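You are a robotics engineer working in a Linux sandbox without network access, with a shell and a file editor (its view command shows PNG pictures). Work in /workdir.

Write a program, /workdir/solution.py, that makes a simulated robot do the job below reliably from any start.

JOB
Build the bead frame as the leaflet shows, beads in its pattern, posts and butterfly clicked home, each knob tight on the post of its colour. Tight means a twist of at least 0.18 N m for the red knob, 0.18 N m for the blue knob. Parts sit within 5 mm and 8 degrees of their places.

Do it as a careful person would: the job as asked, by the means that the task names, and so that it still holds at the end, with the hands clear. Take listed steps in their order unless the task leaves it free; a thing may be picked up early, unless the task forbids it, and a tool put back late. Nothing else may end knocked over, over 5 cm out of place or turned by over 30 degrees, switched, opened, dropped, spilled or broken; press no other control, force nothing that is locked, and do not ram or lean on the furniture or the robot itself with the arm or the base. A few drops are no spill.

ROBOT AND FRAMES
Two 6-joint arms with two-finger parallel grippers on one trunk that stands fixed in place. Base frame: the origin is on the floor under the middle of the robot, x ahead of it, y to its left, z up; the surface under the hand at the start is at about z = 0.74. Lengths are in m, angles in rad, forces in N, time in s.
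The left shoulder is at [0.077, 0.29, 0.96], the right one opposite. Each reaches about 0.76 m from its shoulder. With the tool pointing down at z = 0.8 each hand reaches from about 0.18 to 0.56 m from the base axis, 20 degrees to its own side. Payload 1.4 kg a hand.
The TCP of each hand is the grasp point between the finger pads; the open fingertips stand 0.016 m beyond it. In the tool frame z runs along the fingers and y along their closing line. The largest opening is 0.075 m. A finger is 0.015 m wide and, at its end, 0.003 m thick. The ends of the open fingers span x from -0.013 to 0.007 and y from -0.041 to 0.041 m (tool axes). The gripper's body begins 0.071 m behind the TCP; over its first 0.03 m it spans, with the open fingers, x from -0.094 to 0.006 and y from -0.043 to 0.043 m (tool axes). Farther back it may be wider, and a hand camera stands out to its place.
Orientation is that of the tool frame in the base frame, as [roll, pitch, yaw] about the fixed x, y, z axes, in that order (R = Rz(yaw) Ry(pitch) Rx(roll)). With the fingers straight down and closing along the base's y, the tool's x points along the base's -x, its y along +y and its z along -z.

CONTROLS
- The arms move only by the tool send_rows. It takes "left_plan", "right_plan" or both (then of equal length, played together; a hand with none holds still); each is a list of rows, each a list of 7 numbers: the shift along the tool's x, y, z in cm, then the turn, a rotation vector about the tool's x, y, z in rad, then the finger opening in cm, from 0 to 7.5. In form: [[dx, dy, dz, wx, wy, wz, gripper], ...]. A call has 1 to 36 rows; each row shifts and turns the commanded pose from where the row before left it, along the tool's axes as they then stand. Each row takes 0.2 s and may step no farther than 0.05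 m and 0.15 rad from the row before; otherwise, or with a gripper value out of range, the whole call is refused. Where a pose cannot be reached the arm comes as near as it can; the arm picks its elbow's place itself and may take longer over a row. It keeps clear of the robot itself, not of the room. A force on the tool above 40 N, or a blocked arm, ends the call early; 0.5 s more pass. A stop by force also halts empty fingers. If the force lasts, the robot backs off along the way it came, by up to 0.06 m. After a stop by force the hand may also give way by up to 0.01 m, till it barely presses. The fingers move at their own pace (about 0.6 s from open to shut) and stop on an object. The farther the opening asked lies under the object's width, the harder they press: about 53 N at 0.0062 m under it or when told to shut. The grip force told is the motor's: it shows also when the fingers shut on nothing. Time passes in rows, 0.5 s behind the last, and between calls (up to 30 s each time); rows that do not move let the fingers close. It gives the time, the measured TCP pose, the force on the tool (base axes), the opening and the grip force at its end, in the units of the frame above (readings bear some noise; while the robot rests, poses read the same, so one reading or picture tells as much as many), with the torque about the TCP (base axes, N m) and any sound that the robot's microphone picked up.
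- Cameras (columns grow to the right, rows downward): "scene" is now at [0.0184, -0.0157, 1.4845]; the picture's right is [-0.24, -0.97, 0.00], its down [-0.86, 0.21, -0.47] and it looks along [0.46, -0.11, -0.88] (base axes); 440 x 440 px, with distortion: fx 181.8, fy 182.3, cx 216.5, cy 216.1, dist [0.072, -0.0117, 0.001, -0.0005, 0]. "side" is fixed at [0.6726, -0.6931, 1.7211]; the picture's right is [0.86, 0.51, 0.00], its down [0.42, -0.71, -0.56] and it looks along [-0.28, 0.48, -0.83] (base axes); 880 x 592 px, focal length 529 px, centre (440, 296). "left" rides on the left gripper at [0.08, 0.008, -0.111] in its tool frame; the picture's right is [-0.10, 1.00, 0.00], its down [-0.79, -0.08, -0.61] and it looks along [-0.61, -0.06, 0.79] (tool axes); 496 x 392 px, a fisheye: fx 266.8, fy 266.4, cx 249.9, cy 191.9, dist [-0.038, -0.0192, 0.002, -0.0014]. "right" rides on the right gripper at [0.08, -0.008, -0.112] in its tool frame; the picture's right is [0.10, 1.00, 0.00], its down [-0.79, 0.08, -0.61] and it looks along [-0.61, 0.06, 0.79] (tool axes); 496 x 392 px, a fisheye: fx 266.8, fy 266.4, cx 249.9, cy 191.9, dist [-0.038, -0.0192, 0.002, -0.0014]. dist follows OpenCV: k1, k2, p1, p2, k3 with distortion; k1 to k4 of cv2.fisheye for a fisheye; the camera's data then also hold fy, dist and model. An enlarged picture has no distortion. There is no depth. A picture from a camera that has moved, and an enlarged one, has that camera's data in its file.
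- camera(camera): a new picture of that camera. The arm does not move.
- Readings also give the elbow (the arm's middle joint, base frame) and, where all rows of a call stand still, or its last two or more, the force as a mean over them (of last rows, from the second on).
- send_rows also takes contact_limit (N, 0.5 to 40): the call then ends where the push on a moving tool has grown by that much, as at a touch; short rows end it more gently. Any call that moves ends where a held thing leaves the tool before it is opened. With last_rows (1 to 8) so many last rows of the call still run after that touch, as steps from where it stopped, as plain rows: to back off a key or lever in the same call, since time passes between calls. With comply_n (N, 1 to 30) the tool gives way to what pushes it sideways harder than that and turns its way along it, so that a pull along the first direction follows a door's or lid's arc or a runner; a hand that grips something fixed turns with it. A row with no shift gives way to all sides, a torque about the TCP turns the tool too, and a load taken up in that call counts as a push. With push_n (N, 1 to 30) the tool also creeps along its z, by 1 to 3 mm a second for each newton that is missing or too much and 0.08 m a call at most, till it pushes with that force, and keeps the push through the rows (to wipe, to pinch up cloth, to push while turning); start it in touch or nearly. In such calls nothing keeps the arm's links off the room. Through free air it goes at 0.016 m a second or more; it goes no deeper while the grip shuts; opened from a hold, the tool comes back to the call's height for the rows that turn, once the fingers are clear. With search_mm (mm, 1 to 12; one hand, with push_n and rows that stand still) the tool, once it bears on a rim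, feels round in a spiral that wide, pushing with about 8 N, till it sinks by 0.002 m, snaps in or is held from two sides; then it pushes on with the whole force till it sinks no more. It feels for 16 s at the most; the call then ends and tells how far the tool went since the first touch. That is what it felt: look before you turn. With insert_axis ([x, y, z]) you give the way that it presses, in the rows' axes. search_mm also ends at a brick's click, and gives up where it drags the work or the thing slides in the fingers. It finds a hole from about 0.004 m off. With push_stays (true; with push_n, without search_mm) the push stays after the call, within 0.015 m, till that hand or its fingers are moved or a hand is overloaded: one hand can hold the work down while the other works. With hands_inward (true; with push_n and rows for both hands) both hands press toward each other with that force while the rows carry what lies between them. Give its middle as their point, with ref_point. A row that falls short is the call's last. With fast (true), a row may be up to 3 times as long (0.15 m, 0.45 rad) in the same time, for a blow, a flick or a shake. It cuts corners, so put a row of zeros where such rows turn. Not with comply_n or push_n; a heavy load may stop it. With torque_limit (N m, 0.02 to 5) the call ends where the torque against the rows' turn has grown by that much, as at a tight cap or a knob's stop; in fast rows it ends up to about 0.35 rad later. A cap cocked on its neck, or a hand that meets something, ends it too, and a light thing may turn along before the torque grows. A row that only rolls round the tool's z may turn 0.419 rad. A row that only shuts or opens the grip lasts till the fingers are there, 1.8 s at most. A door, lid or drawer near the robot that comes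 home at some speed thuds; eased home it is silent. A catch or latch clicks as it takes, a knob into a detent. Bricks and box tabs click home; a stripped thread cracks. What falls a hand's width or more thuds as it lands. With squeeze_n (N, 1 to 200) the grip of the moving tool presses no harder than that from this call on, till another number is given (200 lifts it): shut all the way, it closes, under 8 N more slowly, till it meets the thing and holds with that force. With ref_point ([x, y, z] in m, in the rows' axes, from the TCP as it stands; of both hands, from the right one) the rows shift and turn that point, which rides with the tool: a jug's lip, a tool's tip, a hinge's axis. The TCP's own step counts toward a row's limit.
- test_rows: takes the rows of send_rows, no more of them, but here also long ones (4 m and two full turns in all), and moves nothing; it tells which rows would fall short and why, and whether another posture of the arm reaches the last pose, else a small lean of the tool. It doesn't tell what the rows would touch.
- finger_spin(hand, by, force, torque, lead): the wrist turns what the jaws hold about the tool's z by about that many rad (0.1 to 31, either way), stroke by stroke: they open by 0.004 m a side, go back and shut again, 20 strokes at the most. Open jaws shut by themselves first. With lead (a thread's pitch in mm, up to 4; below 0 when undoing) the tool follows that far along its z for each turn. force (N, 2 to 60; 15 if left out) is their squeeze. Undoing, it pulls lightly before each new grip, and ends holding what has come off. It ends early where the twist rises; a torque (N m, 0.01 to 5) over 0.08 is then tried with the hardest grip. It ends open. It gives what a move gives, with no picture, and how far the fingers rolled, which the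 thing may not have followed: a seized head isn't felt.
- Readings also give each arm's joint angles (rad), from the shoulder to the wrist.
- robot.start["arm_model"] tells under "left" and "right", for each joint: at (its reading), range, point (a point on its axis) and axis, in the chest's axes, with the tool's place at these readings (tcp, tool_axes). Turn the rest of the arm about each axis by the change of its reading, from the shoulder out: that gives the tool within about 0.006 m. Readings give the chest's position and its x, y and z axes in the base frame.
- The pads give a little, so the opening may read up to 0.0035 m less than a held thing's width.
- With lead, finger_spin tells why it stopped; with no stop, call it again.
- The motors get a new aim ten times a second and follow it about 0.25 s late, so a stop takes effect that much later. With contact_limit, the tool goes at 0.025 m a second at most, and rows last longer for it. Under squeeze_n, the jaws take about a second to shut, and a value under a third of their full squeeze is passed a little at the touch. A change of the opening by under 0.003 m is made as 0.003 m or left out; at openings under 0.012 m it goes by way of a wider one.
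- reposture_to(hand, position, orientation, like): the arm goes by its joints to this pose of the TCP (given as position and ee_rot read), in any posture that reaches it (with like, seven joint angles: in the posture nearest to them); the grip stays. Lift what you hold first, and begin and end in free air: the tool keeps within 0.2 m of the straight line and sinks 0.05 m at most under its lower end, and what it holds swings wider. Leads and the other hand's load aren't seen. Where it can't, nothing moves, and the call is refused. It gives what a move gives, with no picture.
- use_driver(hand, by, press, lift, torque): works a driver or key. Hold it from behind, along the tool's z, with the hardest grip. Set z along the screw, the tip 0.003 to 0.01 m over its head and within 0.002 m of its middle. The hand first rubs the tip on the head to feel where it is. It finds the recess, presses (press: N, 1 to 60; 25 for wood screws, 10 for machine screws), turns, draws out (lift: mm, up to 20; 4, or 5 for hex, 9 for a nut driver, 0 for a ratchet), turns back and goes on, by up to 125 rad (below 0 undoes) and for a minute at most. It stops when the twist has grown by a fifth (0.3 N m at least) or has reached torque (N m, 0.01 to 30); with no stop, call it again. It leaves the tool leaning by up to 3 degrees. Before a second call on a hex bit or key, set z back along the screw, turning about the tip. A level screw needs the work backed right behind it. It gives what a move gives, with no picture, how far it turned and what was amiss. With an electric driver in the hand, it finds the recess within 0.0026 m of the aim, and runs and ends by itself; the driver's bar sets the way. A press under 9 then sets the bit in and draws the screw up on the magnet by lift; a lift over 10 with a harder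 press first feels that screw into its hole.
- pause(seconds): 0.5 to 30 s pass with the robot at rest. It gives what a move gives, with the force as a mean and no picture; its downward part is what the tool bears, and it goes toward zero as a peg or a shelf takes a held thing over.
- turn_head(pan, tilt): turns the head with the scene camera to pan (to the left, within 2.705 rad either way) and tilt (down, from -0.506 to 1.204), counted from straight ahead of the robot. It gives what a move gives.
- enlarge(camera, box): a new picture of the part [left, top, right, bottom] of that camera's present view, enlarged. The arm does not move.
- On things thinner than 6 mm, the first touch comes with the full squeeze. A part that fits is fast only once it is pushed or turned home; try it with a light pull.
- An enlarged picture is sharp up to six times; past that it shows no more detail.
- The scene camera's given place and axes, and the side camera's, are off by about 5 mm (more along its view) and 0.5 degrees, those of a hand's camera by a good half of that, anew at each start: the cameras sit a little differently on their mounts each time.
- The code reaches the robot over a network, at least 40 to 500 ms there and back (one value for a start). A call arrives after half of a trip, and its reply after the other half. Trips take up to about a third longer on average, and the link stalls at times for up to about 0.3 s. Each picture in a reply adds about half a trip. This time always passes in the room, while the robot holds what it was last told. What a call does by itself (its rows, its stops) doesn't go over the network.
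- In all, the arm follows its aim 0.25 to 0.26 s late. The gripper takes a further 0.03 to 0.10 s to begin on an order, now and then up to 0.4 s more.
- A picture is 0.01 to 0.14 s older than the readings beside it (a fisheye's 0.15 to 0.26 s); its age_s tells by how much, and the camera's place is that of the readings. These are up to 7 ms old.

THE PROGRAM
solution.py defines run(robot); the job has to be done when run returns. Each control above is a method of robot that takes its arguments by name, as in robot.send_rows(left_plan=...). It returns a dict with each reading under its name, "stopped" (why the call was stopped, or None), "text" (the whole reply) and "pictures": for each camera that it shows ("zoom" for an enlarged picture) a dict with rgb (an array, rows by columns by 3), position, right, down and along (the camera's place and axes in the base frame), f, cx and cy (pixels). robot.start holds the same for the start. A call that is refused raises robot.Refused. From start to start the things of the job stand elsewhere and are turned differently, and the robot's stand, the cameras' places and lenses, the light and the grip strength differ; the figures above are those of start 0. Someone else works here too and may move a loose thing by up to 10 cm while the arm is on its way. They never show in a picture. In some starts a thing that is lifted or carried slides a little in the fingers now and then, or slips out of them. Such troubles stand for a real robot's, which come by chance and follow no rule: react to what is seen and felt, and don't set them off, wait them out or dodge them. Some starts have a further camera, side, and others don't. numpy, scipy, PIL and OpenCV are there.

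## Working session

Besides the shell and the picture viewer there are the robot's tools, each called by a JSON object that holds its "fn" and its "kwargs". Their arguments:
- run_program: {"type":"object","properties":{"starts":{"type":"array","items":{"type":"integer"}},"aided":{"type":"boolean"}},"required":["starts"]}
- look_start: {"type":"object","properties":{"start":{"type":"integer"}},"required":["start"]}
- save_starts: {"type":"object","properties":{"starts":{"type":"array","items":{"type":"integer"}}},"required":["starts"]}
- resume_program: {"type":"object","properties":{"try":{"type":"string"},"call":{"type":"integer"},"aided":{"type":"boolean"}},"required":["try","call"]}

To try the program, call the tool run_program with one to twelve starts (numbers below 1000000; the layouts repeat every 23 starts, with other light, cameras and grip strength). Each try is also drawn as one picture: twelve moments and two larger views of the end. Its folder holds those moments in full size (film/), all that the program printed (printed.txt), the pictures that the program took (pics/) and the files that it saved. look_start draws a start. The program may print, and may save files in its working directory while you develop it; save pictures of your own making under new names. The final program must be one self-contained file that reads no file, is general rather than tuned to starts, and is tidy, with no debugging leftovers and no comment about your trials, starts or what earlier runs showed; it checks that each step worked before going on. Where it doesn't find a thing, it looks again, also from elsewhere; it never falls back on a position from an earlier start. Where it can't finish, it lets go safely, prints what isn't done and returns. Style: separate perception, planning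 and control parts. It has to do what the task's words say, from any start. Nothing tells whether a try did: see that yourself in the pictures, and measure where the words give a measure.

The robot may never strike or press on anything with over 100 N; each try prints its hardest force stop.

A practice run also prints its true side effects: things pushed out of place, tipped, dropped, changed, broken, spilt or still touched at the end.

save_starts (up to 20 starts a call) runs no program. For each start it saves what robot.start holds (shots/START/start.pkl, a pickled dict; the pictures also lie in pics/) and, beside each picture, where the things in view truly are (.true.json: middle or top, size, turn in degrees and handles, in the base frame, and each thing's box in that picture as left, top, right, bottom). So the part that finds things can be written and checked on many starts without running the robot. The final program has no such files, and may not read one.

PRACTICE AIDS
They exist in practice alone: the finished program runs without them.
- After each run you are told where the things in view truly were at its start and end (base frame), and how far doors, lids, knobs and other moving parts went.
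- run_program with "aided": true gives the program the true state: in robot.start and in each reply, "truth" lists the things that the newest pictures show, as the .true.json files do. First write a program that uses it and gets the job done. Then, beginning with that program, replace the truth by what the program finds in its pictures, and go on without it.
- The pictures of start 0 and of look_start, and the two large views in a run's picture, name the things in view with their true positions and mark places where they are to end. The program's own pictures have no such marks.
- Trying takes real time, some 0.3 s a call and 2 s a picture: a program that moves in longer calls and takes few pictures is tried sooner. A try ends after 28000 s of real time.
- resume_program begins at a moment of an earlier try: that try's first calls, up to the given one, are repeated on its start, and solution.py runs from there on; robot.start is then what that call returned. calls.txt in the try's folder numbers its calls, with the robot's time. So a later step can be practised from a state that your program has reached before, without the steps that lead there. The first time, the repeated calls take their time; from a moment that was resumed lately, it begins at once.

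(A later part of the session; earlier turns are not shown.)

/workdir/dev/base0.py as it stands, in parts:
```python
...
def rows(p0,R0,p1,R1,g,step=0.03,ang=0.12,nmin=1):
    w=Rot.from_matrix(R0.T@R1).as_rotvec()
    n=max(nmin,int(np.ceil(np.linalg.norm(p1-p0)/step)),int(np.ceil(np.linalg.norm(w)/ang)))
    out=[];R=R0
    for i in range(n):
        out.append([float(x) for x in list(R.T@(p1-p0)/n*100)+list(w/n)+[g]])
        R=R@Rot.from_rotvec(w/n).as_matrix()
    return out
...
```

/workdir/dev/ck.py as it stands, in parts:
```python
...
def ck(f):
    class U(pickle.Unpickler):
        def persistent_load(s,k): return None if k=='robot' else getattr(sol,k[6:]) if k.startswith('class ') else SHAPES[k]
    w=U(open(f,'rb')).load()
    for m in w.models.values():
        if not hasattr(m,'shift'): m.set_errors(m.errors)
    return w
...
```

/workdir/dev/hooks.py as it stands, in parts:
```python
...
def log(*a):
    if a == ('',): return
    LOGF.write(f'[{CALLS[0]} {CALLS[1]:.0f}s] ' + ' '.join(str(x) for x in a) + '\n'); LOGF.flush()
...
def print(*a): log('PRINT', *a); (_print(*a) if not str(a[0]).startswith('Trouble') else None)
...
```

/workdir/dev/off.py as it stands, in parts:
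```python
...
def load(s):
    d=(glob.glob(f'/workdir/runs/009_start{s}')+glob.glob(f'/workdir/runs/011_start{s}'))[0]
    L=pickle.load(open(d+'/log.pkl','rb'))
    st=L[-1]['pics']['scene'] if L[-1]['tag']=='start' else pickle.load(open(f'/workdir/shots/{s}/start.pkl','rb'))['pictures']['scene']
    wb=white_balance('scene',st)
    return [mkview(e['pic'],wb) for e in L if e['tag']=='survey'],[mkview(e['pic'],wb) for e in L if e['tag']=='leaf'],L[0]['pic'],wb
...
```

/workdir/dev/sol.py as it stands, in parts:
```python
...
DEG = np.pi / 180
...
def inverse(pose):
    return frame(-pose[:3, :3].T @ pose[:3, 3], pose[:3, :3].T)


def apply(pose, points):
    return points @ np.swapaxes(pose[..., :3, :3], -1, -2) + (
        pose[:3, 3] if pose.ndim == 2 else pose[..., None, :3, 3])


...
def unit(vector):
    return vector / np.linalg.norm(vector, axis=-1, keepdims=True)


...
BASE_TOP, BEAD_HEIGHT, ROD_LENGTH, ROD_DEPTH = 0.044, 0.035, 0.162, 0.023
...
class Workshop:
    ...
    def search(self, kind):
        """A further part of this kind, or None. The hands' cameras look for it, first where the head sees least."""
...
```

View /tmp/m1.png

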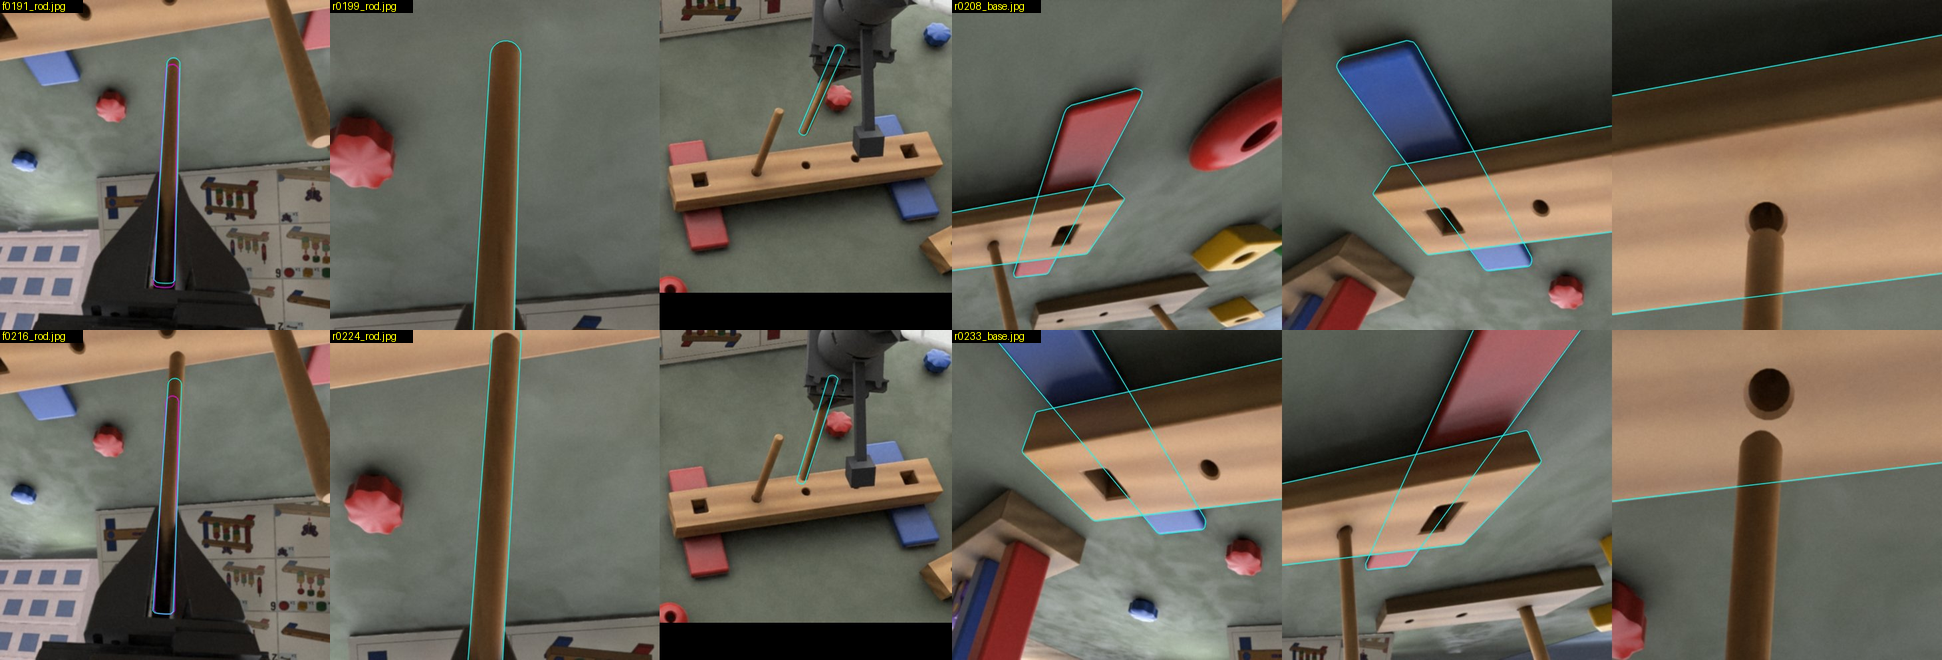

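```bash
cd /workdir && cat > dev/t40.py <<'EOF'
import glob,re,sys
kind=sys.argv[1]
for f in sorted(glob.glob('/workdir/runs/04[0-9]_start*/log.txt')):
    out=[];cur=None;L=open(f).read().split('\n')
    for i,l in enumerate(L):
        m=re.search(r'BUILD (\d+) (.*)',l)
        if m: cur=m.group(2)
        m=re.search(r'plan (\w+) .* slant (\d+)',l)
        if m: sl=m.group(1)[0]+m.group(2)
        if cur and kind in cur and '  bear' in l and '  bear' not in L[i-1] and 'call' not in L[i-1]:
            pre=[float(x) for x in re.search(r'\((.*?)\|',L[i-1]).group(1).split()] if 'miss' in L[i-1] else None
            j=i
            while '  bear' in L[j+1] or 'call' in L[j+1]: j+=1
            while '  bear' not in L[j]: j-=1
            a=[float(x) for x in re.search(r'\((.*?)\|',l).group(1).split()];b=[float(x) for x in re.search(r'\((.*?)\|',L[j]).group(1).split()]
            out.append(f"{sl}:{a[2]:.0f}>{b[2]:.1f}({b[0]:.0f},{b[1]:.0f})")
    print(f.split('/')[-2][:3],f.split('/')[-2][9:],' '.join(out))
EOF
python dev/t40.py rod; python dev/t40.py post
```

```text
040 116 l20:-0>-1.9(-0,0) l25:-1>-1.1(-0,0) l25:1>0.2(0,0)
040 119 l10:3>-2.0(-0,0) l10:-0>-0.2(-0,0) l15:0>-4.1(1,-1)
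040 120 l10:1>-1.5(1,-0) l15:2>-1.1(0,-0) l20:-2>-2.5(-1,-1)
040 124 l25:-0>-0.1(0,0) l25:-0>-2.3(-0,-0) l30:-2>-1.6(-1,-1)
040 126 l25:-0>-0.5(0,-2) l25:-0>-2.6(-0,-1) l25:-1>-2.3(-0,-1)
040 127 l20:-2>-1.8(1,0) l25:-2>-1.8(0,-0) l30:1>0.9(4,-1)
040 130 l20:2>-1.6(-0,-0) l20:1>-0.1(1,1) l21:0>0.1(0,0)
040 132 l25:2>-0.4(0,-1) l25:-2>-2.1(0,-1) l35:-2>-1.6(-0,-2)
041 139 l20:-0>-0.4(-1,-0) l25:-1>-1.9(-0,-0) l30:-2>-2.1(2,-4)
041 147 l25:1>-1.4(-1,-1) l25:2>-2.6(2,1) l30:-2>-1.9(1,1)
041 150 l20:-3>-3.3(1,1) l25:-4>-3.6(3,1) l30:-3>-3.7(3,0)
041 153 l20:2>-3.1(3,1) l20:17>17.3(0,0) l20:2>-0.4(0,0) l25:17>-5.6(1,1)
042 153 
043 138 l20:8>-1.1(-1,-1) l25:-0>-0.3(-1,-1) l30:-0>-0.3(-1,-0)
043 140 r20:-1>-1.3(0,0) r25:17>15.3(20,-4) r25:12>10.0(14,-3) r25:13>11.9(15,-3) r25:1>0.6(2,3) r30:-1>-1.0(0,0)
043 141 l50:-1>-1.4(3,3) l55:-2>-2.4(2,-4) l60:-4>-3.6(3,-2)
043 144 l25:18>17.8(10,-2) l25:16>14.7(17,-0) l25:14>12.7(18,0) l25:10>9.6(14,1) l25:-1>-1.2(1,-0) l30:-1>-0.9(4,-0) r50:4>-0.6(-2,3)
043 145 r25:19>19.5(1,-2) r25:-0>-2.4(1,-3) r40:-1>-0.8(1,-1) r55:-2>-2.2(5,4)
043 146 r10:10>-1.4(0,-0) r10:9>0.3(-0,0) r15:6>-1.7(1,-0)
043 148 
043 151 l35:-3>-2.5(3,1) l40:18>18.4(8,-4) l40:18>18.0(11,-2) l40:16>14.9(13,-4) l40:7>-1.6(8,-2) l50:0>-1.6(8,-5)
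040 116 
040 119 r15:0>0.2(0,-0) r20:-3>-2.9(0,2)
040 120 r25:20>20.2(-2,-0) r25:1>1.1(-0,-1) r25:2>1.8(-1,-1)
040 124 r25:0>-0.4(-1,-0) r15:18>6.5(-3,-0)
040 126 r30:19>18.9(-1,-2) r30:2>1.2(-1,0) r15:3>0.3(-0,-0)
040 127 r30:1>0.9(-0,1) r30:-1>-1.5(-0,-1)
040 130 r30:1>1.0(-0,1) r30:26>25.5(1,7) r30:0>-0.2(-1,4)
040 132 r45:20>19.3(4,-0) r45:-3>-2.8(4,-0) r15:6>0.1(0,-1)
041 139 r35:-2>-1.8(6,0) r30:-2>-1.8(1,2)
041 147 r25:1>1.1(1,-1) r15:0>-0.8(1,-0)
041 150 r30:-1>-0.2(2,-1) r30:-1>-1.0(-0,1)
041 153 r26:0>-0.5(1,-1)
042 153 r30:-0>-0.3(-0,1)
043 138 r20:30>30.3(2,5) r20:9>8.0(0,3) r25:1>-1.4(2,-0)
043 140 r15:1>-1.2(1,-0) r25:0>-0.1(0,-1)
043 141 r30:0>0.1(-1,0) l5:5>-1.2(0,0)
043 144 r25:19>19.2(5,1) r25:19>18.9(5,-2) r25:17>16.2(16,-2) r25:14>14.4(0,0) l40:16>16.1(1,-7) l40:28>28.4(1,-3) l40:31>30.9(-35,36)
043 145 r24:6>-2.7(3,0) r20:0>0.3(1,0)
043 146 r30:1>0.5(-0,-1)
043 148 
043 151 r35:19>17.8(-1,6) r35:-2>-2.0(1,3) r30:-0>-0.2(1,1)
```

```bash
cd /workdir && head -c 600 runs/043_start148/log.txt; wc -l runs/043_start148/log.txt; grep -c bear runs/043_start148/log.txt; cd dev; export PYTHONPATH=.:$PYTHONPATH OMP_NUM_THREADS=1; cat > t41.py <<'EOF'
from ck import *
def fits(run):
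    f=open(f'/workdir/runs/{run}/fits.pkl','rb')
    while True:
        try: yield pickle.load(f)
        except EOFError: return
if __name__=='__main__':
    run,a,b=sys.argv[1],int(sys.argv[2]),int(sys.argv[3])
    w=ck(sorted(glob.glob(f'/workdir/runs/{run}/ck*.pkl'))[0])
    for r in fits(run):
        c=r['views'][0][0]
        if a<=c<=b and r['kind']=='rod' and r['views'][0][4]:
            tool=r['views'][0][4][0][0]
            o=[]
            for p in (r['pose'],r['fit']):
                q=inverse(tool)@p;ends=apply(q,np.outer((0,ROD_LENGTH),Z));ax=unit(ends[0]-ends[1]);ax*=np.sign(ax[2]);tip=ends[np.argmax(ends[:,2])]
                o.append(f'len {tip@ax*1000:.1f} off {(tip-ax*(tip@ax))[[0,2]]@[ax[2],-ax[0]]*1000:.1f} ang {np.arctan2(ax[0],ax[2])/DEG:.1f}')
            print(c,len(r['views']),*o,f"mer {r['merit']:.2f}",sep=' | ')
EOF
python t41.py 043_start140 150 345; python t41.py 043_start144 245 480
```

```text
[18 16s] calibrate 
[23 39s]   unmoved 0.95 0.94 282.0
[27 43s]   unmoved 0.93 0.94 194.0
[30 49s]   unmoved 0.93 0.94 146.0
[33 54s]   unmoved 0.94 0.94 244.0
[37 61s]   unmoved 0.92 0.94 190.0
[40 66s]   unmoved 0.91 0.94 203.0
[44 78s]   unmoved 0.92 0.94 284.0
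[47 88s]   unmoved 0.92 0.94 232.0
[50 94s]   unmoved 0.99 0.94 92.0
[53 102s]   unmoved 0.94 0.94 183.0
[57 110s]   unmoved 0.94 0.94 284.0
[62 121s]   unmoved 0.94 0.94 197.0
[62 121s]   calibrated 13 ('left', [-0.1, -0.6, -0.6, 1.1, -1.0, -1.8], [5.0, 0.0, -4.0]) ('right', [0.3, -0.3, -0.5, 6.4, 0.3, 2.5], [27.0, -1.0, -4.0])
[62 1468 runs/043_start148/log.txt
26
151 | 2 | len 112.5 off -0.8 ang 20.5 | len 113.0 off -0.6 ang 20.5 | mer 0.94
177 | 1 | len 188.0 off -29.3 ang 20.7 | len 189.8 off -31.8 ang 20.7 | mer 1.00
180 | 1 | len 178.1 off -29.5 ang 24.9 | len 180.5 off -33.5 ang 24.9 | mer 0.88
182 | 1 | len 178.8 off -30.2 ang 25.1 | len 180.4 off -34.0 ang 25.1 | mer 0.94
191 | 1 | len 111.9 off -0.1 ang 24.9 | len 113.8 off 1.4 ang 26.3 | mer 0.95
198 | 2 | len 112.7 off 2.2 ang 25.9 | len 113.3 off 3.2 ang 25.5 | mer 0.91
216 | 1 | len 112.6 off 4.1 ang 25.6 | len 113.7 off 6.3 ang 27.4 | mer 0.83
216 | 1 | len 112.6 off 4.1 ang 25.6 | len 114.0 off 7.0 ang 30.2 | mer 0.84
216 | 1 | len 112.6 off 4.1 ang 25.6 | len 112.9 off 8.0 ang 30.7 | mer 0.79
223 | 2 | len 114.4 off 8.4 ang 28.3 | len 115.6 off 10.9 ang 33.5 | mer 0.72
223 | 2 | len 114.4 off 8.4 ang 28.3 | len 116.6 off 2.4 ang 43.6 | mer 0.87
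240 | 1 | len 118.2 off 11.6 ang 39.7 | len 119.6 off 12.8 ang 41.0 | mer 0.70
240 | 1 | len 118.2 off 11.6 ang 39.7 | len 122.6 off 12.9 ang 44.3 | mer 0.88
246 | 2 | len 120.2 off 14.1 ang 45.3 | len 118.2 off 12.5 ang 47.1 | mer 0.78
246 | 2 | len 120.2 off 14.1 ang 45.3 | len 112.4 off 7.5 ang 53.1 | mer 0.87
246 | 2 | len 120.2 off 14.1 ang 45.3 | len 110.7 off 9.4 ang 53.2 | mer 0.67
265 | 1 | len 117.4 off 11.3 ang 48.2 | len 118.4 off 12.3 ang 49.4 | mer 0.63
265 | 1 | len 117.4 off 11.3 ang 48.2 | len 123.5 off 13.0 ang 55.6 | mer 0.88
271 | 2 | len 120.6 off 13.5 ang 60.1 | len 120.4 off 13.4 ang 62.1 | mer 0.67
271 | 2 | len 120.6 off 13.5 ang 60.1 | len 112.0 off 9.4 ang 65.9 | mer 0.53
271 | 2 | len 120.6 off 13.5 ang 60.1 | len 113.0 off 6.1 ang 66.9 | mer 0.85
286 | 1 | len 108.4 off 5.3 ang 68.4 | len 111.0 off 6.4 ang 68.5 | mer 0.99
290 | 1 | len 108.8 off 5.6 ang 67.9 | len 111.2 off 6.6 ang 68.2 | mer 0.86
295 | 2 | len 108.7 off 5.6 ang 68.0 | len 110.8 off 6.5 ang 68.6 | mer 0.88
311 | 1 | len 120.5 off -36.3 ang 69.5 | len 120.4 off -36.0 ang 69.5 | mer 0.90
316 | 1 | len 178.1 off -35.8 ang 30.0 | len 179.1 off -36.4 ang 30.0 | mer 0.96
319 | 1 | len 167.6 off -29.6 ang 30.2 | len 167.9 off -30.6 ang 30.2 | mer 0.93
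329 | 1 | len 112.3 off 0.8 ang 30.0 | len 113.3 off 2.8 ang 30.1 | mer 0.98
334 | 2 | len 113.3 off 2.8 ang 30.2 | len 111.7 off 3.7 ang 30.3 | mer 0.96
249 | 1 | len 178.8 off -32.7 ang 24.8 | len 179.4 off -34.6 ang 24.7 | mer 0.99
251 | 1 | len 178.8 off -32.2 ang 24.7 | len 179.6 off -33.3 ang 24.7 | mer 1.00
261 | 1 | len 112.3 off -0.3 ang 25.0 | len 113.6 off 0.8 ang 26.4 | mer 1.00
267 | 2 | len 113.2 off 0.7 ang 26.5 | len 113.9 off 2.1 ang 25.7 | mer 1.00
283 | 1 | len 113.1 off 1.5 ang 25.9 | len 114.7 off 2.9 ang 28.4 | mer 0.88
290 | 2 | len 114.8 off 3.4 ang 28.0 | len 114.9 off 2.6 ang 31.7 | mer 0.99
308 | 1 | len 115.0 off 2.2 ang 31.8 | len 117.1 off 4.5 ang 34.8 | mer 0.79
308 | 1 | len 115.0 off 2.2 ang 31.8 | len 113.3 off -2.8 ang 41.6 | mer 0.87
308 | 1 | len 115.0 off 2.2 ang 31.8 | len 120.9 off -7.0 ang 47.3 | mer 0.91
314 | 2 | len 117.4 off -5.0 ang 48.1 | len 117.2 off -4.2 ang 47.7 | mer 0.98
335 | 1 | len 118.2 off -3.3 ang 47.9 | len 121.0 off -0.8 ang 51.3 | mer 0.83
335 | 1 | len 118.2 off -3.3 ang 47.9 | len 123.0 off -1.5 ang 58.6 | mer 0.90
335 | 1 | len 118.2 off -3.3 ang 47.9 | len 118.4 off -10.4 ang 65.5 | mer 0.93
340 | 2 | len 123.2 off -1.7 ang 63.1 | len 118.1 off -3.5 ang 62.6 | mer 0.95
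362 | 1 | len 121.7 off -2.5 ang 62.8 | len 120.3 off -1.4 ang 65.0 | mer 0.89
367 | 2 | len 122.2 off -1.3 ang 64.0 | len 122.7 off -0.6 ang 66.0 | mer 0.83
367 | 2 | len 122.2 off -1.3 ang 64.0 | len 124.0 off -0.7 ang 71.3 | mer 0.90
367 | 2 | len 122.2 off -1.3 ang 64.0 | len 115.9 off -2.9 ang 73.9 | mer 0.98
381 | 1 | len 124.9 off -8.5 ang 78.7 | len 124.0 off -7.1 ang 79.3 | mer 1.00
383 | 1 | len 125.2 off -7.2 ang 79.8 | len 124.5 off -6.2 ang 80.0 | mer 1.00
387 | 1 | len 125.3 off -5.8 ang 80.3 | len 125.4 off -5.2 ang 80.3 | mer 0.96
398 | 1 | len 131.2 off -47.2 ang 80.0 | len 130.5 off -49.2 ang 80.5 | mer 0.81
398 | 1 | len 131.2 off -47.2 ang 80.0 | len 113.1 off -52.9 ang 81.1 | mer 1.00
403 | 1 | len 179.5 off -32.8 ang 25.0 | len 180.9 off -31.3 ang 24.9 | mer 0.97
405 | 1 | len 178.3 off -32.5 ang 24.7 | len 177.1 off -34.1 ang 24.7 | mer 0.98
416 | 1 | len 112.2 off -0.5 ang 25.1 | len 112.7 off 1.0 ang 25.1 | mer 1.00
422 | 2 | len 112.4 off 0.5 ang 25.5 | len 111.5 off 0.8 ang 25.6 | mer 1.00
446 | 1 | len 181.5 off -34.2 ang 25.9 | len 181.9 off -33.3 ang 25.8 | mer 0.99
449 | 1 | len 175.5 off -35.2 ang 29.7 | len 175.4 off -35.2 ang 29.7 | mer 0.97
451 | 1 | len 165.1 off -29.4 ang 29.9 | len 165.0 off -29.4 ang 29.8 | mer 0.94
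462 | 1 | len 112.0 off -0.5 ang 29.9 | len 112.6 off -1.2 ang 30.1 | mer 0.94
469 | 2 | len 111.8 off -1.0 ang 30.0 | len 112.1 off -1.1 ang 30.2 | mer 0.95
```

```bash
cd /workdir && sed -n '/^def fit_outline/,/^def rough_match/p;/^def locate/,/^def /p' src/d_vision.py; grep -n "^def \|^class " src/d_vision.py
```

```text
def fit_outline(views, solids, pose, doubt, others=(), reach=6.0, start=None):
    """Refines the pose of solids that is known to within doubt (see spread), from their edges in the views.

    Further unknowns for each view let the whole outline swell or shrink a little, as blur and shading make it, and shift
    within the view's play.
    """
    prior, pose = pose, pose if start is None else start
    amount = np.r_[np.linalg.lstsq(doubt, difference(pose, prior), rcond=None)[0], np.zeros(3 * len(views))]
    corners = apply(pose, np.vstack([solid.bounds for solid in solids]))
    blockers = [view.near(list(others) + view.blinds, corners, 3 * reach) for view in views]
    for reach in [reach * 0.6 ** i for i in range(12) if reach * 0.6 ** i > 1.6] + [1.5, 1.2]:
        rows = [np.zeros((0, len(amount) + 4))]
        for k, view in enumerate(views):
            points, pixels, normals, colours, sheens = outline(view, [(pose, solid) for solid in solids], blockers[k])
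            if len(points) >= 6:
                scale = view.focal / view.local(points)[:, 2].mean()
                own = np.c_[np.full(len(points), np.hypot(0.25, 0.00012 * scale)), normals * view.play * scale]
                own = np.kron(np.eye(len(views))[k], own)
                offsets, worth = nearest_edges(view, pixels + normals * (own @ amount[6:, None]), normals, colours, sheens, reach)
                slopes = np.einsum("ni,nij->nj", normals, view.slopes(points, pose[:3, 3]))
                share = min(1, 20 / max(worth @ np.isfinite(offsets), 1))
                rows.append(np.c_[slopes, own, np.tile((scale, share), (len(points), 1)), worth, offsets])
        rows = np.vstack(rows)
        slopes, (scales, shares, worth, offsets) = rows[:, :-4], rows[:, -4:].T
        if np.isfinite(offsets).sum() < 6:
            return Fit(pose, worth.sum())
        offsets, effects = np.nan_to_num(offsets, nan=1e6), np.c_[slopes[:, :6] @ doubt, slopes[:, 6:]]
        trust, step = shares * worth ** 2 / ((0.25 * reach) ** 2 + (0.0001 * scales) ** 2), np.zeros(len(amount))
        for i in range(6):
            errors = offsets - effects @ step
            weights = trust / (1 + (errors / (reach * max(0.5, 2 - i / 2) + 0.0001 * scales)) ** 2) ** 2
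            normal = effects.T @ (effects * weights[:, None]) + np.eye(len(amount))
            step = np.linalg.solve(normal, effects.T @ (weights * offsets) - amount)
        amount = amount + step
        pose = nudged(prior, doubt @ amount[:6])
    whole = slopes.T @ (slopes * weights[:, None])
    information = whole[:6, :6] - whole[:6, 6:] @ np.linalg.solve(whole[6:, 6:] + np.eye(3 * len(views)), whole[6:, :6])
    on_edge, swollen = np.abs(errors) < 1.0 + 0.0004 * scales, 0.1 * max(0, np.abs(amount[6::3]).max() - 3)
    normal = effects.T @ (effects * trust[:, None]) + np.eye(len(amount))
    say = trust * (effects * np.linalg.solve(normal, effects.T).T).sum(1)
    loose = eigh(effects.T @ (effects * (trust * ~on_edge)[:, None]), normal)[1][:, -1]
    return Fit(pose, worth.sum(), worth @ on_edge / worth.sum() - swollen, say @ on_edge / say.sum() - swollen, information,
               doubt @ loose[:6] / max(np.abs(effects @ loose).max(), 1e-6))


def paint(size, polygon, value, image=None):
    image = np.zeros(tuple(size[::-1]), np.float32) if image is None else image
    return cv2.fillConvexPoly(image, np.round(np.clip(polygon, -9000, 9000) * 8).astype(np.int32), value, cv2.LINE_8, 3)


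def rough_match(view, solids, pose, doubt, others=()):
def locate(views, solids, pose, doubt, others=(), turns=(0,)):
    """The best fit within the doubt.

    It starts from the pose's rough match or the pose itself, also turned about its z, and then from places along the
    way that the edges found so far leave open.
    """
    reach, best = max(6, views[0].reach(pose)), None
    for start, angle in itertools.product((rough_match(views[0], solids, pose, doubt, others), pose), turns):
        fit = fit_outline(views, solids, pose @ turn(Z * angle), doubt, others, reach, start @ turn(Z * angle))
        if best is None or fit.merit > best.merit:
            best, prior = fit, pose @ turn(Z * angle)
        if best.merit > 0.88:
            return best
    for start in [nudged(best.pose, best.loose * 2 * reach * k) for k in (1, -1, 2, -2, 3, -3) if best.support > 0.4]:
        if best.merit < 0.88 and np.linalg.norm(np.linalg.solve(doubt, difference(start, prior))) < 4:
            fit = fit_outline(views, solids, prior, doubt, others, reach, start)
            best = fit if fit.merit > best.merit + 0.03 else best
    return best


def colour_match(view, thing, others=()):
13:def chroma(rgb):
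19:def tint(rgb, colour):
29:def white_balance(name, picture):
36:def given_pose(picture):
41:def lens_pixels(picture, points):
54:class View:
121:def blank_view(pose, blinds):
126:def sample(image, pixels):
135:def hidden(eye, points, bodies, grow=0.0):
143:def within(polygon, pixels):
149:def stitch(views, axes, focal, middle, size):
165:def spread(pose, shifts, turns, axes=np.eye(3), pivot=None):
171:def outline(view, bodies, others):
214:def nearest_edges(view, pixels, normals, colours, sheens, reach):
242:class Fit:
254:def fit_outline(views, solids, pose, doubt, others=(), reach=6.0, start=None):
299:def paint(size, polygon, value, image=None):
304:def rough_match(view, solids, pose, doubt, others=()):
333:def locate(views, solids, pose, doubt, others=(), turns=(0,)):
353:def colour_match(view, thing, others=()):
370:def hole_match(view, thing, others=()):
386:class Calibration:
```

```bash
cd /workdir && cat > dev/t42.py <<'EOF'
import glob,re,sys,numpy as np
kind=sys.argv[1];rows=[]
def v(l): return np.array([float(x) for x in re.search(r'\((.*?)\|',l).group(1).split()])
for f in sorted(glob.glob('/workdir/runs/04[0-9]_start*/log.txt')):
    for blk in re.split(r'BUILD ',open(f).read())[1:]:
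        L=blk.split('\n')
        if kind not in L[0] or 'hover' not in blk or ' take ' not in blk or '  bear' not in blk: continue
        h=next(i for i,l in enumerate(L) if 'hover' in l);m=next(i for i,l in enumerate(L) if '  miss' in l)
        isk=lambda l:re.search(r'(fit|refine) \w* ?'+kind,l)
        pick=sum((v(l) for l in L[:h] if isk(l)),np.zeros(3));hand=sum((v(l) for l in L[h:m] if isk(l) and kind+' 1' in l),np.zeros(3));both=sum((v(l) for l in L[h:m] if isk(l)),np.zeros(3))
        bz=[float(l.split()[-1]) for l in L[h:] if 'refine base' in l and ' z ' in l]
        b=[i for i,l in enumerate(L) if '  bear' in l];first=[i for i in b if not any('LEARNED' in l for l in L[:i])]
        nb=sum('refine base' in l for l in L[h:b[0]])
        end=v(L[first[-1]])[2];t=v(L[b[0]])[2]
        err=end if end<5 else t-(23 if kind=='rod' else 22)
        rows.append((pick[2],hand[2],both[2],(bz[nb-1]-.74)*1000 if nb else 0,err,end>5))
        print(f.split('/')[-2],*[f'{x:5.1f}' for x in rows[-1]])
R=np.array(rows);ok=R[:,5]==0
print(R[ok].mean(0).round(2),R[ok].std(0).round(2));print(np.corrcoef(R[:,:5].T)[4].round(2))
print(np.linalg.lstsq(np.c_[R[:,[0,2,3]],np.ones(len(R))],R[:,4],rcond=None)[0])
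EOF
python dev/t42.py rod | column -c 200
```

```text
bash: column: command not found
Exception ignored on flushing sys.stdout:
BrokenPipeError: [Errno 32] Broken pipe
```

```bash
cd /workdir && python dev/t42.py rod | sed 's/_start/ /' | paste - - ; python dev/t42.py post | sed 's/_start/ /' | paste - -
```

```text
040 116  -0.6   0.1   1.5   0.4  -1.9   0.0	040 116  -1.5   0.3   4.0   0.5  -1.1   0.0
040 116   2.0  -0.6  -0.6  -0.6   0.2   0.0	040 119  -0.5   0.3   1.5   0.8  -2.0   0.0
040 119  -1.2   0.4   3.7   0.7  -0.2   0.0	040 119  -1.8   1.1   2.0   0.6  -4.1   0.0
040 120  -0.6   0.8   1.4   0.5  -1.5   0.0	040 120  -0.3   0.4   1.9   0.5  -1.1   0.0
040 120  -0.5   0.3   1.1   1.1  -2.5   0.0	040 124   0.8   0.9   1.4   0.2  -0.1   0.0
040 124  -2.2   0.1   3.2   0.3  -2.3   0.0	040 124  -1.5  -1.3  -0.9   0.2  -1.6   0.0
040 126  -3.3  -1.4   4.5   0.2  -0.5   0.0	040 126   1.2  -0.2  -1.4   0.8  -2.6   0.0
040 126  -0.9  -0.7  -0.4   1.0  -2.3   0.0	040 127  -0.3  -0.5   0.4   0.5  -1.8   0.0
040 127  -4.3   0.7   3.5   0.1  -1.8   0.0	040 127  -1.8  -1.2   2.3  -0.5   0.9   0.0
040 130  -4.3  -0.8   4.5   0.9  -1.6   0.0	040 130   1.7   0.1   2.3  -0.1  -0.1   0.0
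040 130   1.4   0.0   3.6  -0.2   0.1   0.0	040 132  -3.3   0.8   2.2  -0.1  -0.4   0.0
040 132  -5.3  -1.5   2.8   1.0  -2.1   0.0	040 132  -6.2  -1.2   3.5   1.0  -1.6   0.0
041 139   0.5   0.0   1.0   1.0  -0.4   0.0	041 139  -2.1   0.0   2.2   0.6  -1.9   0.0
041 139  -1.4  -0.6   0.8   0.3  -2.1   0.0	041 147  -0.5   0.4   1.8  -0.4  -1.4   0.0
041 147  -1.4  -0.4  -0.4  -0.7  -2.6   0.0	041 147   6.9  -1.1  -1.7  -0.3  -1.9   0.0
041 150  -1.3  -0.1  -0.4   0.0  -3.3   0.0	041 150  -1.6   0.2   0.3  -0.1  -3.6   0.0
041 150  -2.1  -0.4  -0.0  -0.3  -3.7   0.0	041 153  -1.1  -0.4   0.0  -1.0  -3.1   0.0
041 153  -3.8   0.4   1.1  -0.6  -5.8   1.0	041 153  -2.0  -0.8  -0.4   0.3  -5.6   0.0
043 138  -1.9   0.7   2.7  -0.8  -1.1   0.0	043 138  -2.3  -0.1   1.6  -1.6  -0.3   0.0
043 138  -1.0   0.8   1.3  -0.2  -0.3   0.0	043 140   2.2  -0.2  -0.3  -0.8  -1.3   0.0
043 140  -4.0  -0.7   0.1  -0.7  -6.4   1.0	043 140  -1.5  -0.9   0.7   0.2  -1.0   0.0
043 141  -0.5  -0.5  -0.2   1.3  -1.4   0.0	043 141  -1.1  -0.8   0.5   1.9  -2.4   0.0
043 141  -0.6  -1.0  -1.1   1.7  -3.6   0.0	043 144  -1.2  -0.9  -1.0   0.0  -5.0   1.0
043 144   9.7  -0.2   0.8   0.8  -1.2   0.0	043 144   0.0   0.2   0.8   0.5  -0.9   0.0
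043 144   8.3  -1.4  -5.8   1.5  -0.6   0.0	043 145  -1.7  -1.2  -0.9   0.2  -3.6   1.0
043 145  -1.6 -10.2 -10.8   0.9  -0.8   0.0	043 145   2.2  -2.5  -1.4   2.0  -2.2   0.0
043 146  -2.7   0.3   0.9  -1.1  -1.4   0.0	043 146  -1.3  -0.1  -0.3  -1.2   0.3   0.0
043 146  -2.7  -0.2   0.0  -0.8  -1.7   0.0	043 148  -0.1  -0.2  -0.0   1.6  -0.3   0.0
043 148  -0.0   0.0   1.2   2.1  -0.5   0.0	043 148   0.5   0.6   1.1   3.0   0.1   0.0
043 151  -0.2   0.7   1.0  -1.0  -2.5   0.0	043 151  -1.4   0.3   2.4  -1.5  -4.6   1.0
043 151  -0.0  -1.4  -1.5   0.3  -1.6   0.0	[-0.61 -0.41  0.76  0.35 -1.54  0.  ] [2.71 1.51 2.38 0.91 1.24 0.  ]
[ 0.26 -0.02  0.11  0.14  1.  ]	[ 0.19515331  0.17104296  0.19476412 -1.86127772]
040 119  -1.7   0.2   2.2   0.9   0.2   0.0	040 119  -0.3   1.2   1.3  -0.5  -2.9   0.0
040 120  -1.4   1.3   3.0  -0.8  -1.6   1.0	040 120  -0.1   0.0   1.6  -0.8   1.8   0.0
040 124  -1.5   0.1   0.1  -1.0  -0.4   0.0	040 124  -1.7   0.3   5.8  -0.7  -4.3   1.0
040 126  -0.0   0.5   0.4   0.7  -3.0   1.0	040 126  -0.7   0.8   4.2   0.0   0.3   0.0
040 127  -2.8  -1.5   0.5   0.3   0.9   0.0	040 127  -3.4  -0.7   2.4   0.7  -1.5   0.0
040 130  -1.3  -0.3   2.5   0.2   1.0   0.0	040 130  -2.2   0.1   7.4   0.1   3.5   1.0
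040 132  -4.5  -1.1  -0.7  -0.4  -2.3   1.0	040 132  -4.2  -0.7   1.1  -0.1   0.1   0.0
041 139  -2.1   3.0   3.3  -1.2  -1.8   0.0	041 139  -1.2   0.7   2.3   0.6  -1.8   0.0
041 147  -1.2  -0.1  -0.2   0.4   1.1   0.0	041 147  -1.2  -0.3  -0.1  -0.1  -0.8   0.0
041 150  -2.5  -0.1  -0.5  -1.6  -0.2   0.0	041 150  -1.9   0.2   1.1  -0.9  -1.0   0.0
041 153  -6.4  -0.4  -1.2   0.0  -0.5   0.0	042 153  -0.8   0.4   1.8   0.2  -0.3   0.0
043 138  -1.4 -16.8 -18.0  -0.8   8.3   1.0	043 138  -2.3   0.1   0.7  -1.0  -1.4   0.0
043 140  -1.7   0.2  -0.6  -0.2  -1.2   0.0	043 140  -1.0  -1.7  -1.9  -1.6  -0.1   0.0
043 141  -1.6  -0.5  -0.3  -0.1   0.1   0.0	043 141  -2.9  -0.2   0.0   0.5  -1.2   0.0
043 144  -0.1   0.9   0.9   0.0  -2.7   1.0	043 144   1.3   0.5   1.1   2.3  -6.0   1.0
043 145  -1.6   0.3   0.2   1.2  -2.7   0.0	043 145  -1.4  -0.5  -0.2  -0.4   0.3   0.0
043 146  -2.3   0.6   0.9  -1.1   0.5   0.0	043 148  -1.1   0.4   1.1  -1.2   0.0   0.0
043 148  -0.2   0.3   0.1   0.0   0.6   0.0	043 151  -1.9  -0.7   0.0   0.1  -3.2   1.0
043 151  -2.2  -0.1   0.9   0.4  -0.2   0.0	[-1.84  0.05  0.83 -0.23 -0.4   0.  ] [1.28 0.84 1.35 0.74 1.11 0.  ]
[-0.13 -0.68 -0.52 -0.31  1.  ]	[-0.12098227 -0.30868923 -0.63930145 -0.72142332]
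```

```bash
cd /workdir && cat dev/replay.py; cat dev/t35.py; sed -n 1,148p src/b_parts.py
```

```text
"""replay.py RUNGLOB kinds...: re-runs stored locate() calls with the present code"""
from ck import *
def records(run):
    f=open(f'/workdir/runs/{run}/fits.pkl','rb')
    while True:
        try: yield pickle.load(f)
        except Exception: return
G={}
def views_of(run,r):
    out=[]
    for call,focal,middle,pose,blinds in r['views']:
        f=picfile(run,call);rgb=np.array(Image.open(f+'.png').convert('RGB'))
        name='scene' if rgb.shape[0]==440 else 'left' if json.load(open(f+'.json')).get('camera',None)=='left' else None
        if name is None:
            tool=blinds[0][0];name=min(('left','right'),key=lambda h:np.linalg.norm((inverse(tool)@pose)[1,3]-(.008 if h=='left' else -.008)))
        if (run,name) not in G: G[run,name]=white_balance(name,{'rgb':np.array(Image.open(f'/workdir/runs/{run}/pics/000_{name}.png').convert('RGB'))})
        out.append(View(rgb*G[run,name],focal,middle,pose,[(p,Solid(*s)) for p,s in blinds]))
    return out
def solids_of(r):
    if r['solids']: return [Solid(*s) for _,s in r['solids']]
    return SHAPES[r['kind']].details
def again(run,r): return locate(views_of(run,r),solids_of(r),r['pose'],r['doubt'],[(p,Solid(*s)) for p,s in r['others']],r['turns'])
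if __name__=='__main__':
    for d in sorted(glob.glob(f'/workdir/runs/{sys.argv[1]}*')):
        run=os.path.basename(d)
        for r in records(run):
            if any(k in r['kind'] for k in sys.argv[2:]):
                f=again(run,r);z=lambda p:apply(p,SHAPES[r['kind']].corners)[:,2].min()
                print(run[9:],r['views'][0][0],r['kind'],f"mer {r['merit']:.2f}->{f.merit:.2f} n {f.seen:.0f} z {z(r['fit']):.4f}->{z(f.pose):.4f}",mm(difference(f.pose,r['fit'])))
"""t35.py TAG kinds: replays fits of run 040, stores results"""
from replay import *
out={}
for d in sorted(glob.glob('/workdir/runs/040_*')):
    run=os.path.basename(d);seen=set()
    for r in records(run):
        c=r['views'][0][0]
        if not any(k in r['kind'] for k in sys.argv[2:]) or (c,r['kind']) in seen: continue
        if run[9:] in('127','130') and c>1000 or run[9:]=='116' and c>560 or r['merit']<.3: continue
        seen.add((c,r['kind']));f=again(run,r);ce=SHAPES[r['kind']].centre
        e=apply(f.pose,ce)-apply(r['pose'],ce);s=unit(apply(r['pose'],ce)-r['views'][0][3][:3,3])
        out[run[9:],c,r['kind']]=(f.merit,e@s*1000,np.linalg.norm(e-s*(e@s))*1000,f.pose)
pickle.dump(out,open(f'/tmp/rep_{sys.argv[1]}.pkl','wb'))
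for k in sorted({k[2] for k in out}):
    a=np.array([v[:3] for kk,v in out.items() if kk[2]==k]);print(k,len(a),'merit',np.percentile(a[:,0],[5,25,50]).round(2),'along',np.percentile(a[:,1],[2,10,50,90,98]).round(1),'across',np.percentile(a[:,2],[50,90]).round(1))
# ======================================================================================
# The parts. Each has its origin at the middle of its foot, z up, x along its length.
# ======================================================================================

ROD_PLACES = (-0.064, 0.0, 0.064)       # along the base, from its red end
POST_PLACES = {"red": -0.135, "blue": 0.135}
BASE_TOP, BEAD_HEIGHT, ROD_LENGTH, ROD_DEPTH = 0.044, 0.035, 0.162, 0.023
TENON, POST_TOP, STUD_TOP, RAIL_HEIGHT, KNOB_HEIGHT, PEG = 0.022, 0.149, 0.189, 0.028, 0.021, 0.014
STAND_TOP = 0.030
STAND_DEPTH = {"rod": 0.024, "red post": TENON, "blue post": TENON, "butterfly": PEG}
BEAD_COLOURS = {"ball": "red", "cube": "yellow", "drum": "green"}


class Shape:
    """What is known about one kind of part.

    holes: (centre, outward axis, radius) of the dark openings.
    pinches: (point, closing axis, width, cost) of the ways to hold it.
    order: how many equal places it has in a full turn about z; two_ended: alike upside down.
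    rests: the turns under which it lies still on the table.
    marks: flat dark openings whose outlines show in close-ups.
    """

    def __init__(self, solids, holes=(), pinches=(), order=1, two_ended=False, rests=((0, 0, 0),), marks=()):
        self.solids, self.holes, self.pinches, self.order = solids, holes, pinches, order
        self.details = solids + list(marks)
        self.corners = np.vstack([solid.corners for solid in solids])
        self.centre = (self.corners.min(0) + self.corners.max(0)) / 2
        self.radius = np.linalg.norm(self.corners - self.centre, axis=1).max()
        self.tall = self.centre[2] > 0.05
        self.skin = skin(solids, 0.008) if pinches else None
        flips = [np.eye(4)] + [shift(z=2 * self.centre[2]) @ turn(X * np.pi)] * two_ended
        self.twins = np.array([flip @ turn(Z * 2 * np.pi * i / order) for flip in flips for i in range(order)])
        self.rests = []
        for vector in rests:
            pose = turn(np.array(vector) * DEG) @ frame(-self.centre)
            self.rests.append(shift(z=-apply(pose, self.corners)[:, 2].min()) @ pose)


def across(count, height, width, cost=0.0):
    """Pinches through the z axis, evenly spread over a half turn."""
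    return [(Z * height, np.array([np.cos(a), np.sin(a), 0]), width, cost) for a in np.arange(count) * np.pi / count]


def along_bar(places, height, width):
    return [(np.array([x, 0, height]), Y, width, 12 * abs(x)) for x in places]


def bead_shape(solid, width, order):
    bore = [(Z * BEAD_HEIGHT, Z, 0.0065), (Z * 0, -Z, 0.0065)]
    pinches = across(min(order // 2, 12), BEAD_HEIGHT / 2, width) + across(min(order // 2, 12), 0.025, width, 1.0)
    pinches += [(np.array([0, 0, BEAD_HEIGHT / 2]), Z, BEAD_HEIGHT, 3.0)]
    return Shape([solid], bore, pinches, order, True, [(0, 0, 0), (0, 90, 0)])


def post_shape(colour):
    """Its glossy top mirrors the room, so it counts as having no colour."""
    solids = [block(Z * (TENON + POST_TOP - 0.010) / 2, (0.026, 0.026, POST_TOP - 0.010 - TENON), colour, 0.003),
              block(Z * (POST_TOP - 0.007), (0.026, 0.026, 0.014)),
              block(Z * TENON / 2, (0.018, 0.018, TENON)),
              turned([(0.004, POST_TOP), (0.004, STUD_TOP)], sides=12)]
    pinches = across(2, 0.136, 0.026) + across(2, 0.120, 0.026, 0.3) + across(2, 0.095, 0.026, 0.6)
    return Shape(solids, (), pinches, 4, rests=[(0, 0, 0), (0, 90, 0)])


def knob_shape(colour):
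    heights = (0.0076, KNOB_HEIGHT)
    angles = np.linspace(-13, 13, 5) * DEG
    lobe = (0.0166 + 0.0011 * np.cos(8 * angles)) * np.exp(1j * angles)
    lobes = [Solid([(p.real, p.imag, z) for p in np.r_[lobe, -lobe] * 1j ** (i / 2) for z in heights], colour)
             for i in range(4)]
    solids = [turned([(0.0158, z) for z in heights], colour)] + lobes + [turned([(0.011, 0), (0.011, 0.0076)], colour)]
    return Shape(solids, [(Z * 0, -Z, 0.004)], across(12, 0.015, 0.034), 8, rests=[(0, 0, 0), (180, 0, 0), (0, 90, 0)])


def butterfly_shape():
    def wing(middle, long, short, slope, side):
        angles = np.arange(20) * np.pi / 10
        rim = middle + (long * np.cos(angles) + 1j * short * np.sin(angles)) * np.exp(1j * slope * DEG)
        return Solid([(side * p.real, y, PEG + p.imag) for p in rim for y in (-0.0054, 0.0054)], "purple")

    ovals = [(0.0193 + 0.0373j, 0.0148, 0.0104, 43), (0.0136 + 0.0149j, 0.0131, 0.0112, -52)]
    solids = [wing(*oval, side) for oval in ovals for side in (-1, 1)]
    solids += [block(Z * (PEG + 0.0195), (0.010, 0.015, 0.039), None, 0.003), block(Z * PEG / 2, (0.014, 0.008, PEG))]
    pinches = [(Z * (PEG + 0.028), Y, 0.015, 0.0), (Z * (PEG + 0.040), X, 0.064, 1.0)]
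    return Shape(solids, (), pinches, 2, rests=[(0, 0, 0), (90, 0, 0)])


def make_shapes():
    ball = [(np.sqrt(0.0215 ** 2 - z * z), z + BEAD_HEIGHT / 2) for z in 0.0215 * np.sin(np.linspace(-0.951, 0.951, 13))]
    drum = [(0.018, 0), (0.021, 0.003), (0.021, 0.032), (0.018, BEAD_HEIGHT)]
    rod = [(0.004, 0), (0.005, 0.001), (0.005, ROD_LENGTH - 0.001), (0.004, ROD_LENGTH)]
    feet = [block((x, 0, 0.006), (0.048, 0.15, 0.012), colour, 0.0035) for colour, x in POST_PLACES.items()]
    rail_holes = [(np.array([x, 0, RAIL_HEIGHT]), Z, 0.004) for x in (-0.135, 0, 0.135)]
    rail_marks = [turned([(0.0045, RAIL_HEIGHT)], "dark", X * x, 20) for x in POST_PLACES.values()]
    rail_marks += [block(Z * RAIL_HEIGHT, (0.0145, 0.0085, 0), "dark")]
    shapes = {
        "base": Shape([block(Z * 0.028, (0.34, 0.05, 0.032), "wood", 0.002)] + feet,
                      pinches=along_bar((0, -0.03, 0.03, -0.06, 0.06), 0.033, 0.05)),
        "stand": Shape([block(Z * STAND_TOP / 2, (0.21, 0.06, STAND_TOP), "wood")],
                       pinches=along_bar((0, -0.03, 0.03), 0.021, 0.06), order=2),
        "rail": Shape([block(Z * RAIL_HEIGHT / 2, (0.316, 0.04, RAIL_HEIGHT), "wood")], rail_holes,
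                      along_bar((0, -0.03, 0.03, -0.06, 0.06), 0.019, 0.04), 2,
                      rests=[(0, 0, 0), (90, 0, 0), (180, 0, 0)], marks=rail_marks),
        "rod": Shape([turned(rod, "wood", sides=24)], (),
                     [pinch for z, cost in ((0.112, 0), (0.081, 0.3), (0.05, 0)) for pinch in across(12, z, 0.010, cost)],
                     24, True, [(0, 90, 0)]),
        "ball": bead_shape(turned(ball, "red"), 0.043, 24),
        "drum": bead_shape(turned(drum, "green"), 0.042, 24),
        "cube": bead_shape(block(Z * BEAD_HEIGHT / 2, (BEAD_HEIGHT,) * 3, "yellow", 0.003), BEAD_HEIGHT, 4),
        "butterfly": butterfly_shape(),
    }
    for colour in POST_PLACES:
        shapes[colour + " post"] = post_shape(colour)
        shapes[colour + " knob"] = knob_shape(colour)
    return shapes


SHAPES = make_shapes()
KIT = {"base": 1, "rail": 1, "stand": 2, "red post": 1, "blue post": 1, "butterfly": 1, "rod": 3,
       "cube": 3, "drum": 3, "ball": 3, "red knob": 1, "blue knob": 1}

SHEET = (0.420, 0.297)                   # the leaflet leans back on a prop; x points into it
SHEET_POSE = shift(z=0.005) @ turn(Y * 30 * DEG)
SHAPES["leaflet"] = Shape([Solid([(x, y * SHEET[0] / 2, z) for x, z in ((0, 0), (0, 0.005), (0.149, 0.263), (0.19, 0))
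                                  for y in (-1, 1)])])


class Thing:
    """A part on the table, in a hand, or built in (then seat is its pose on the base).

    It is not sure while only a look from afar has told on which side it lies.
    """

    def __init__(self, kind, pose):
        self.kind, self.shape, self.pose, self.seat = kind, SHAPES[kind], pose, None
        self.merit, self.sure, self.failed_grasps = 1.0, True, []

    @property
    def centre(self):
        return apply(self.pose, self.shape.centre)

    def bodies(self):
        return [(self.pose, solid) for solid in self.shape.solids]


def bodies_of(things):
    return [body for thing in things for body in thing.bodies()]
```

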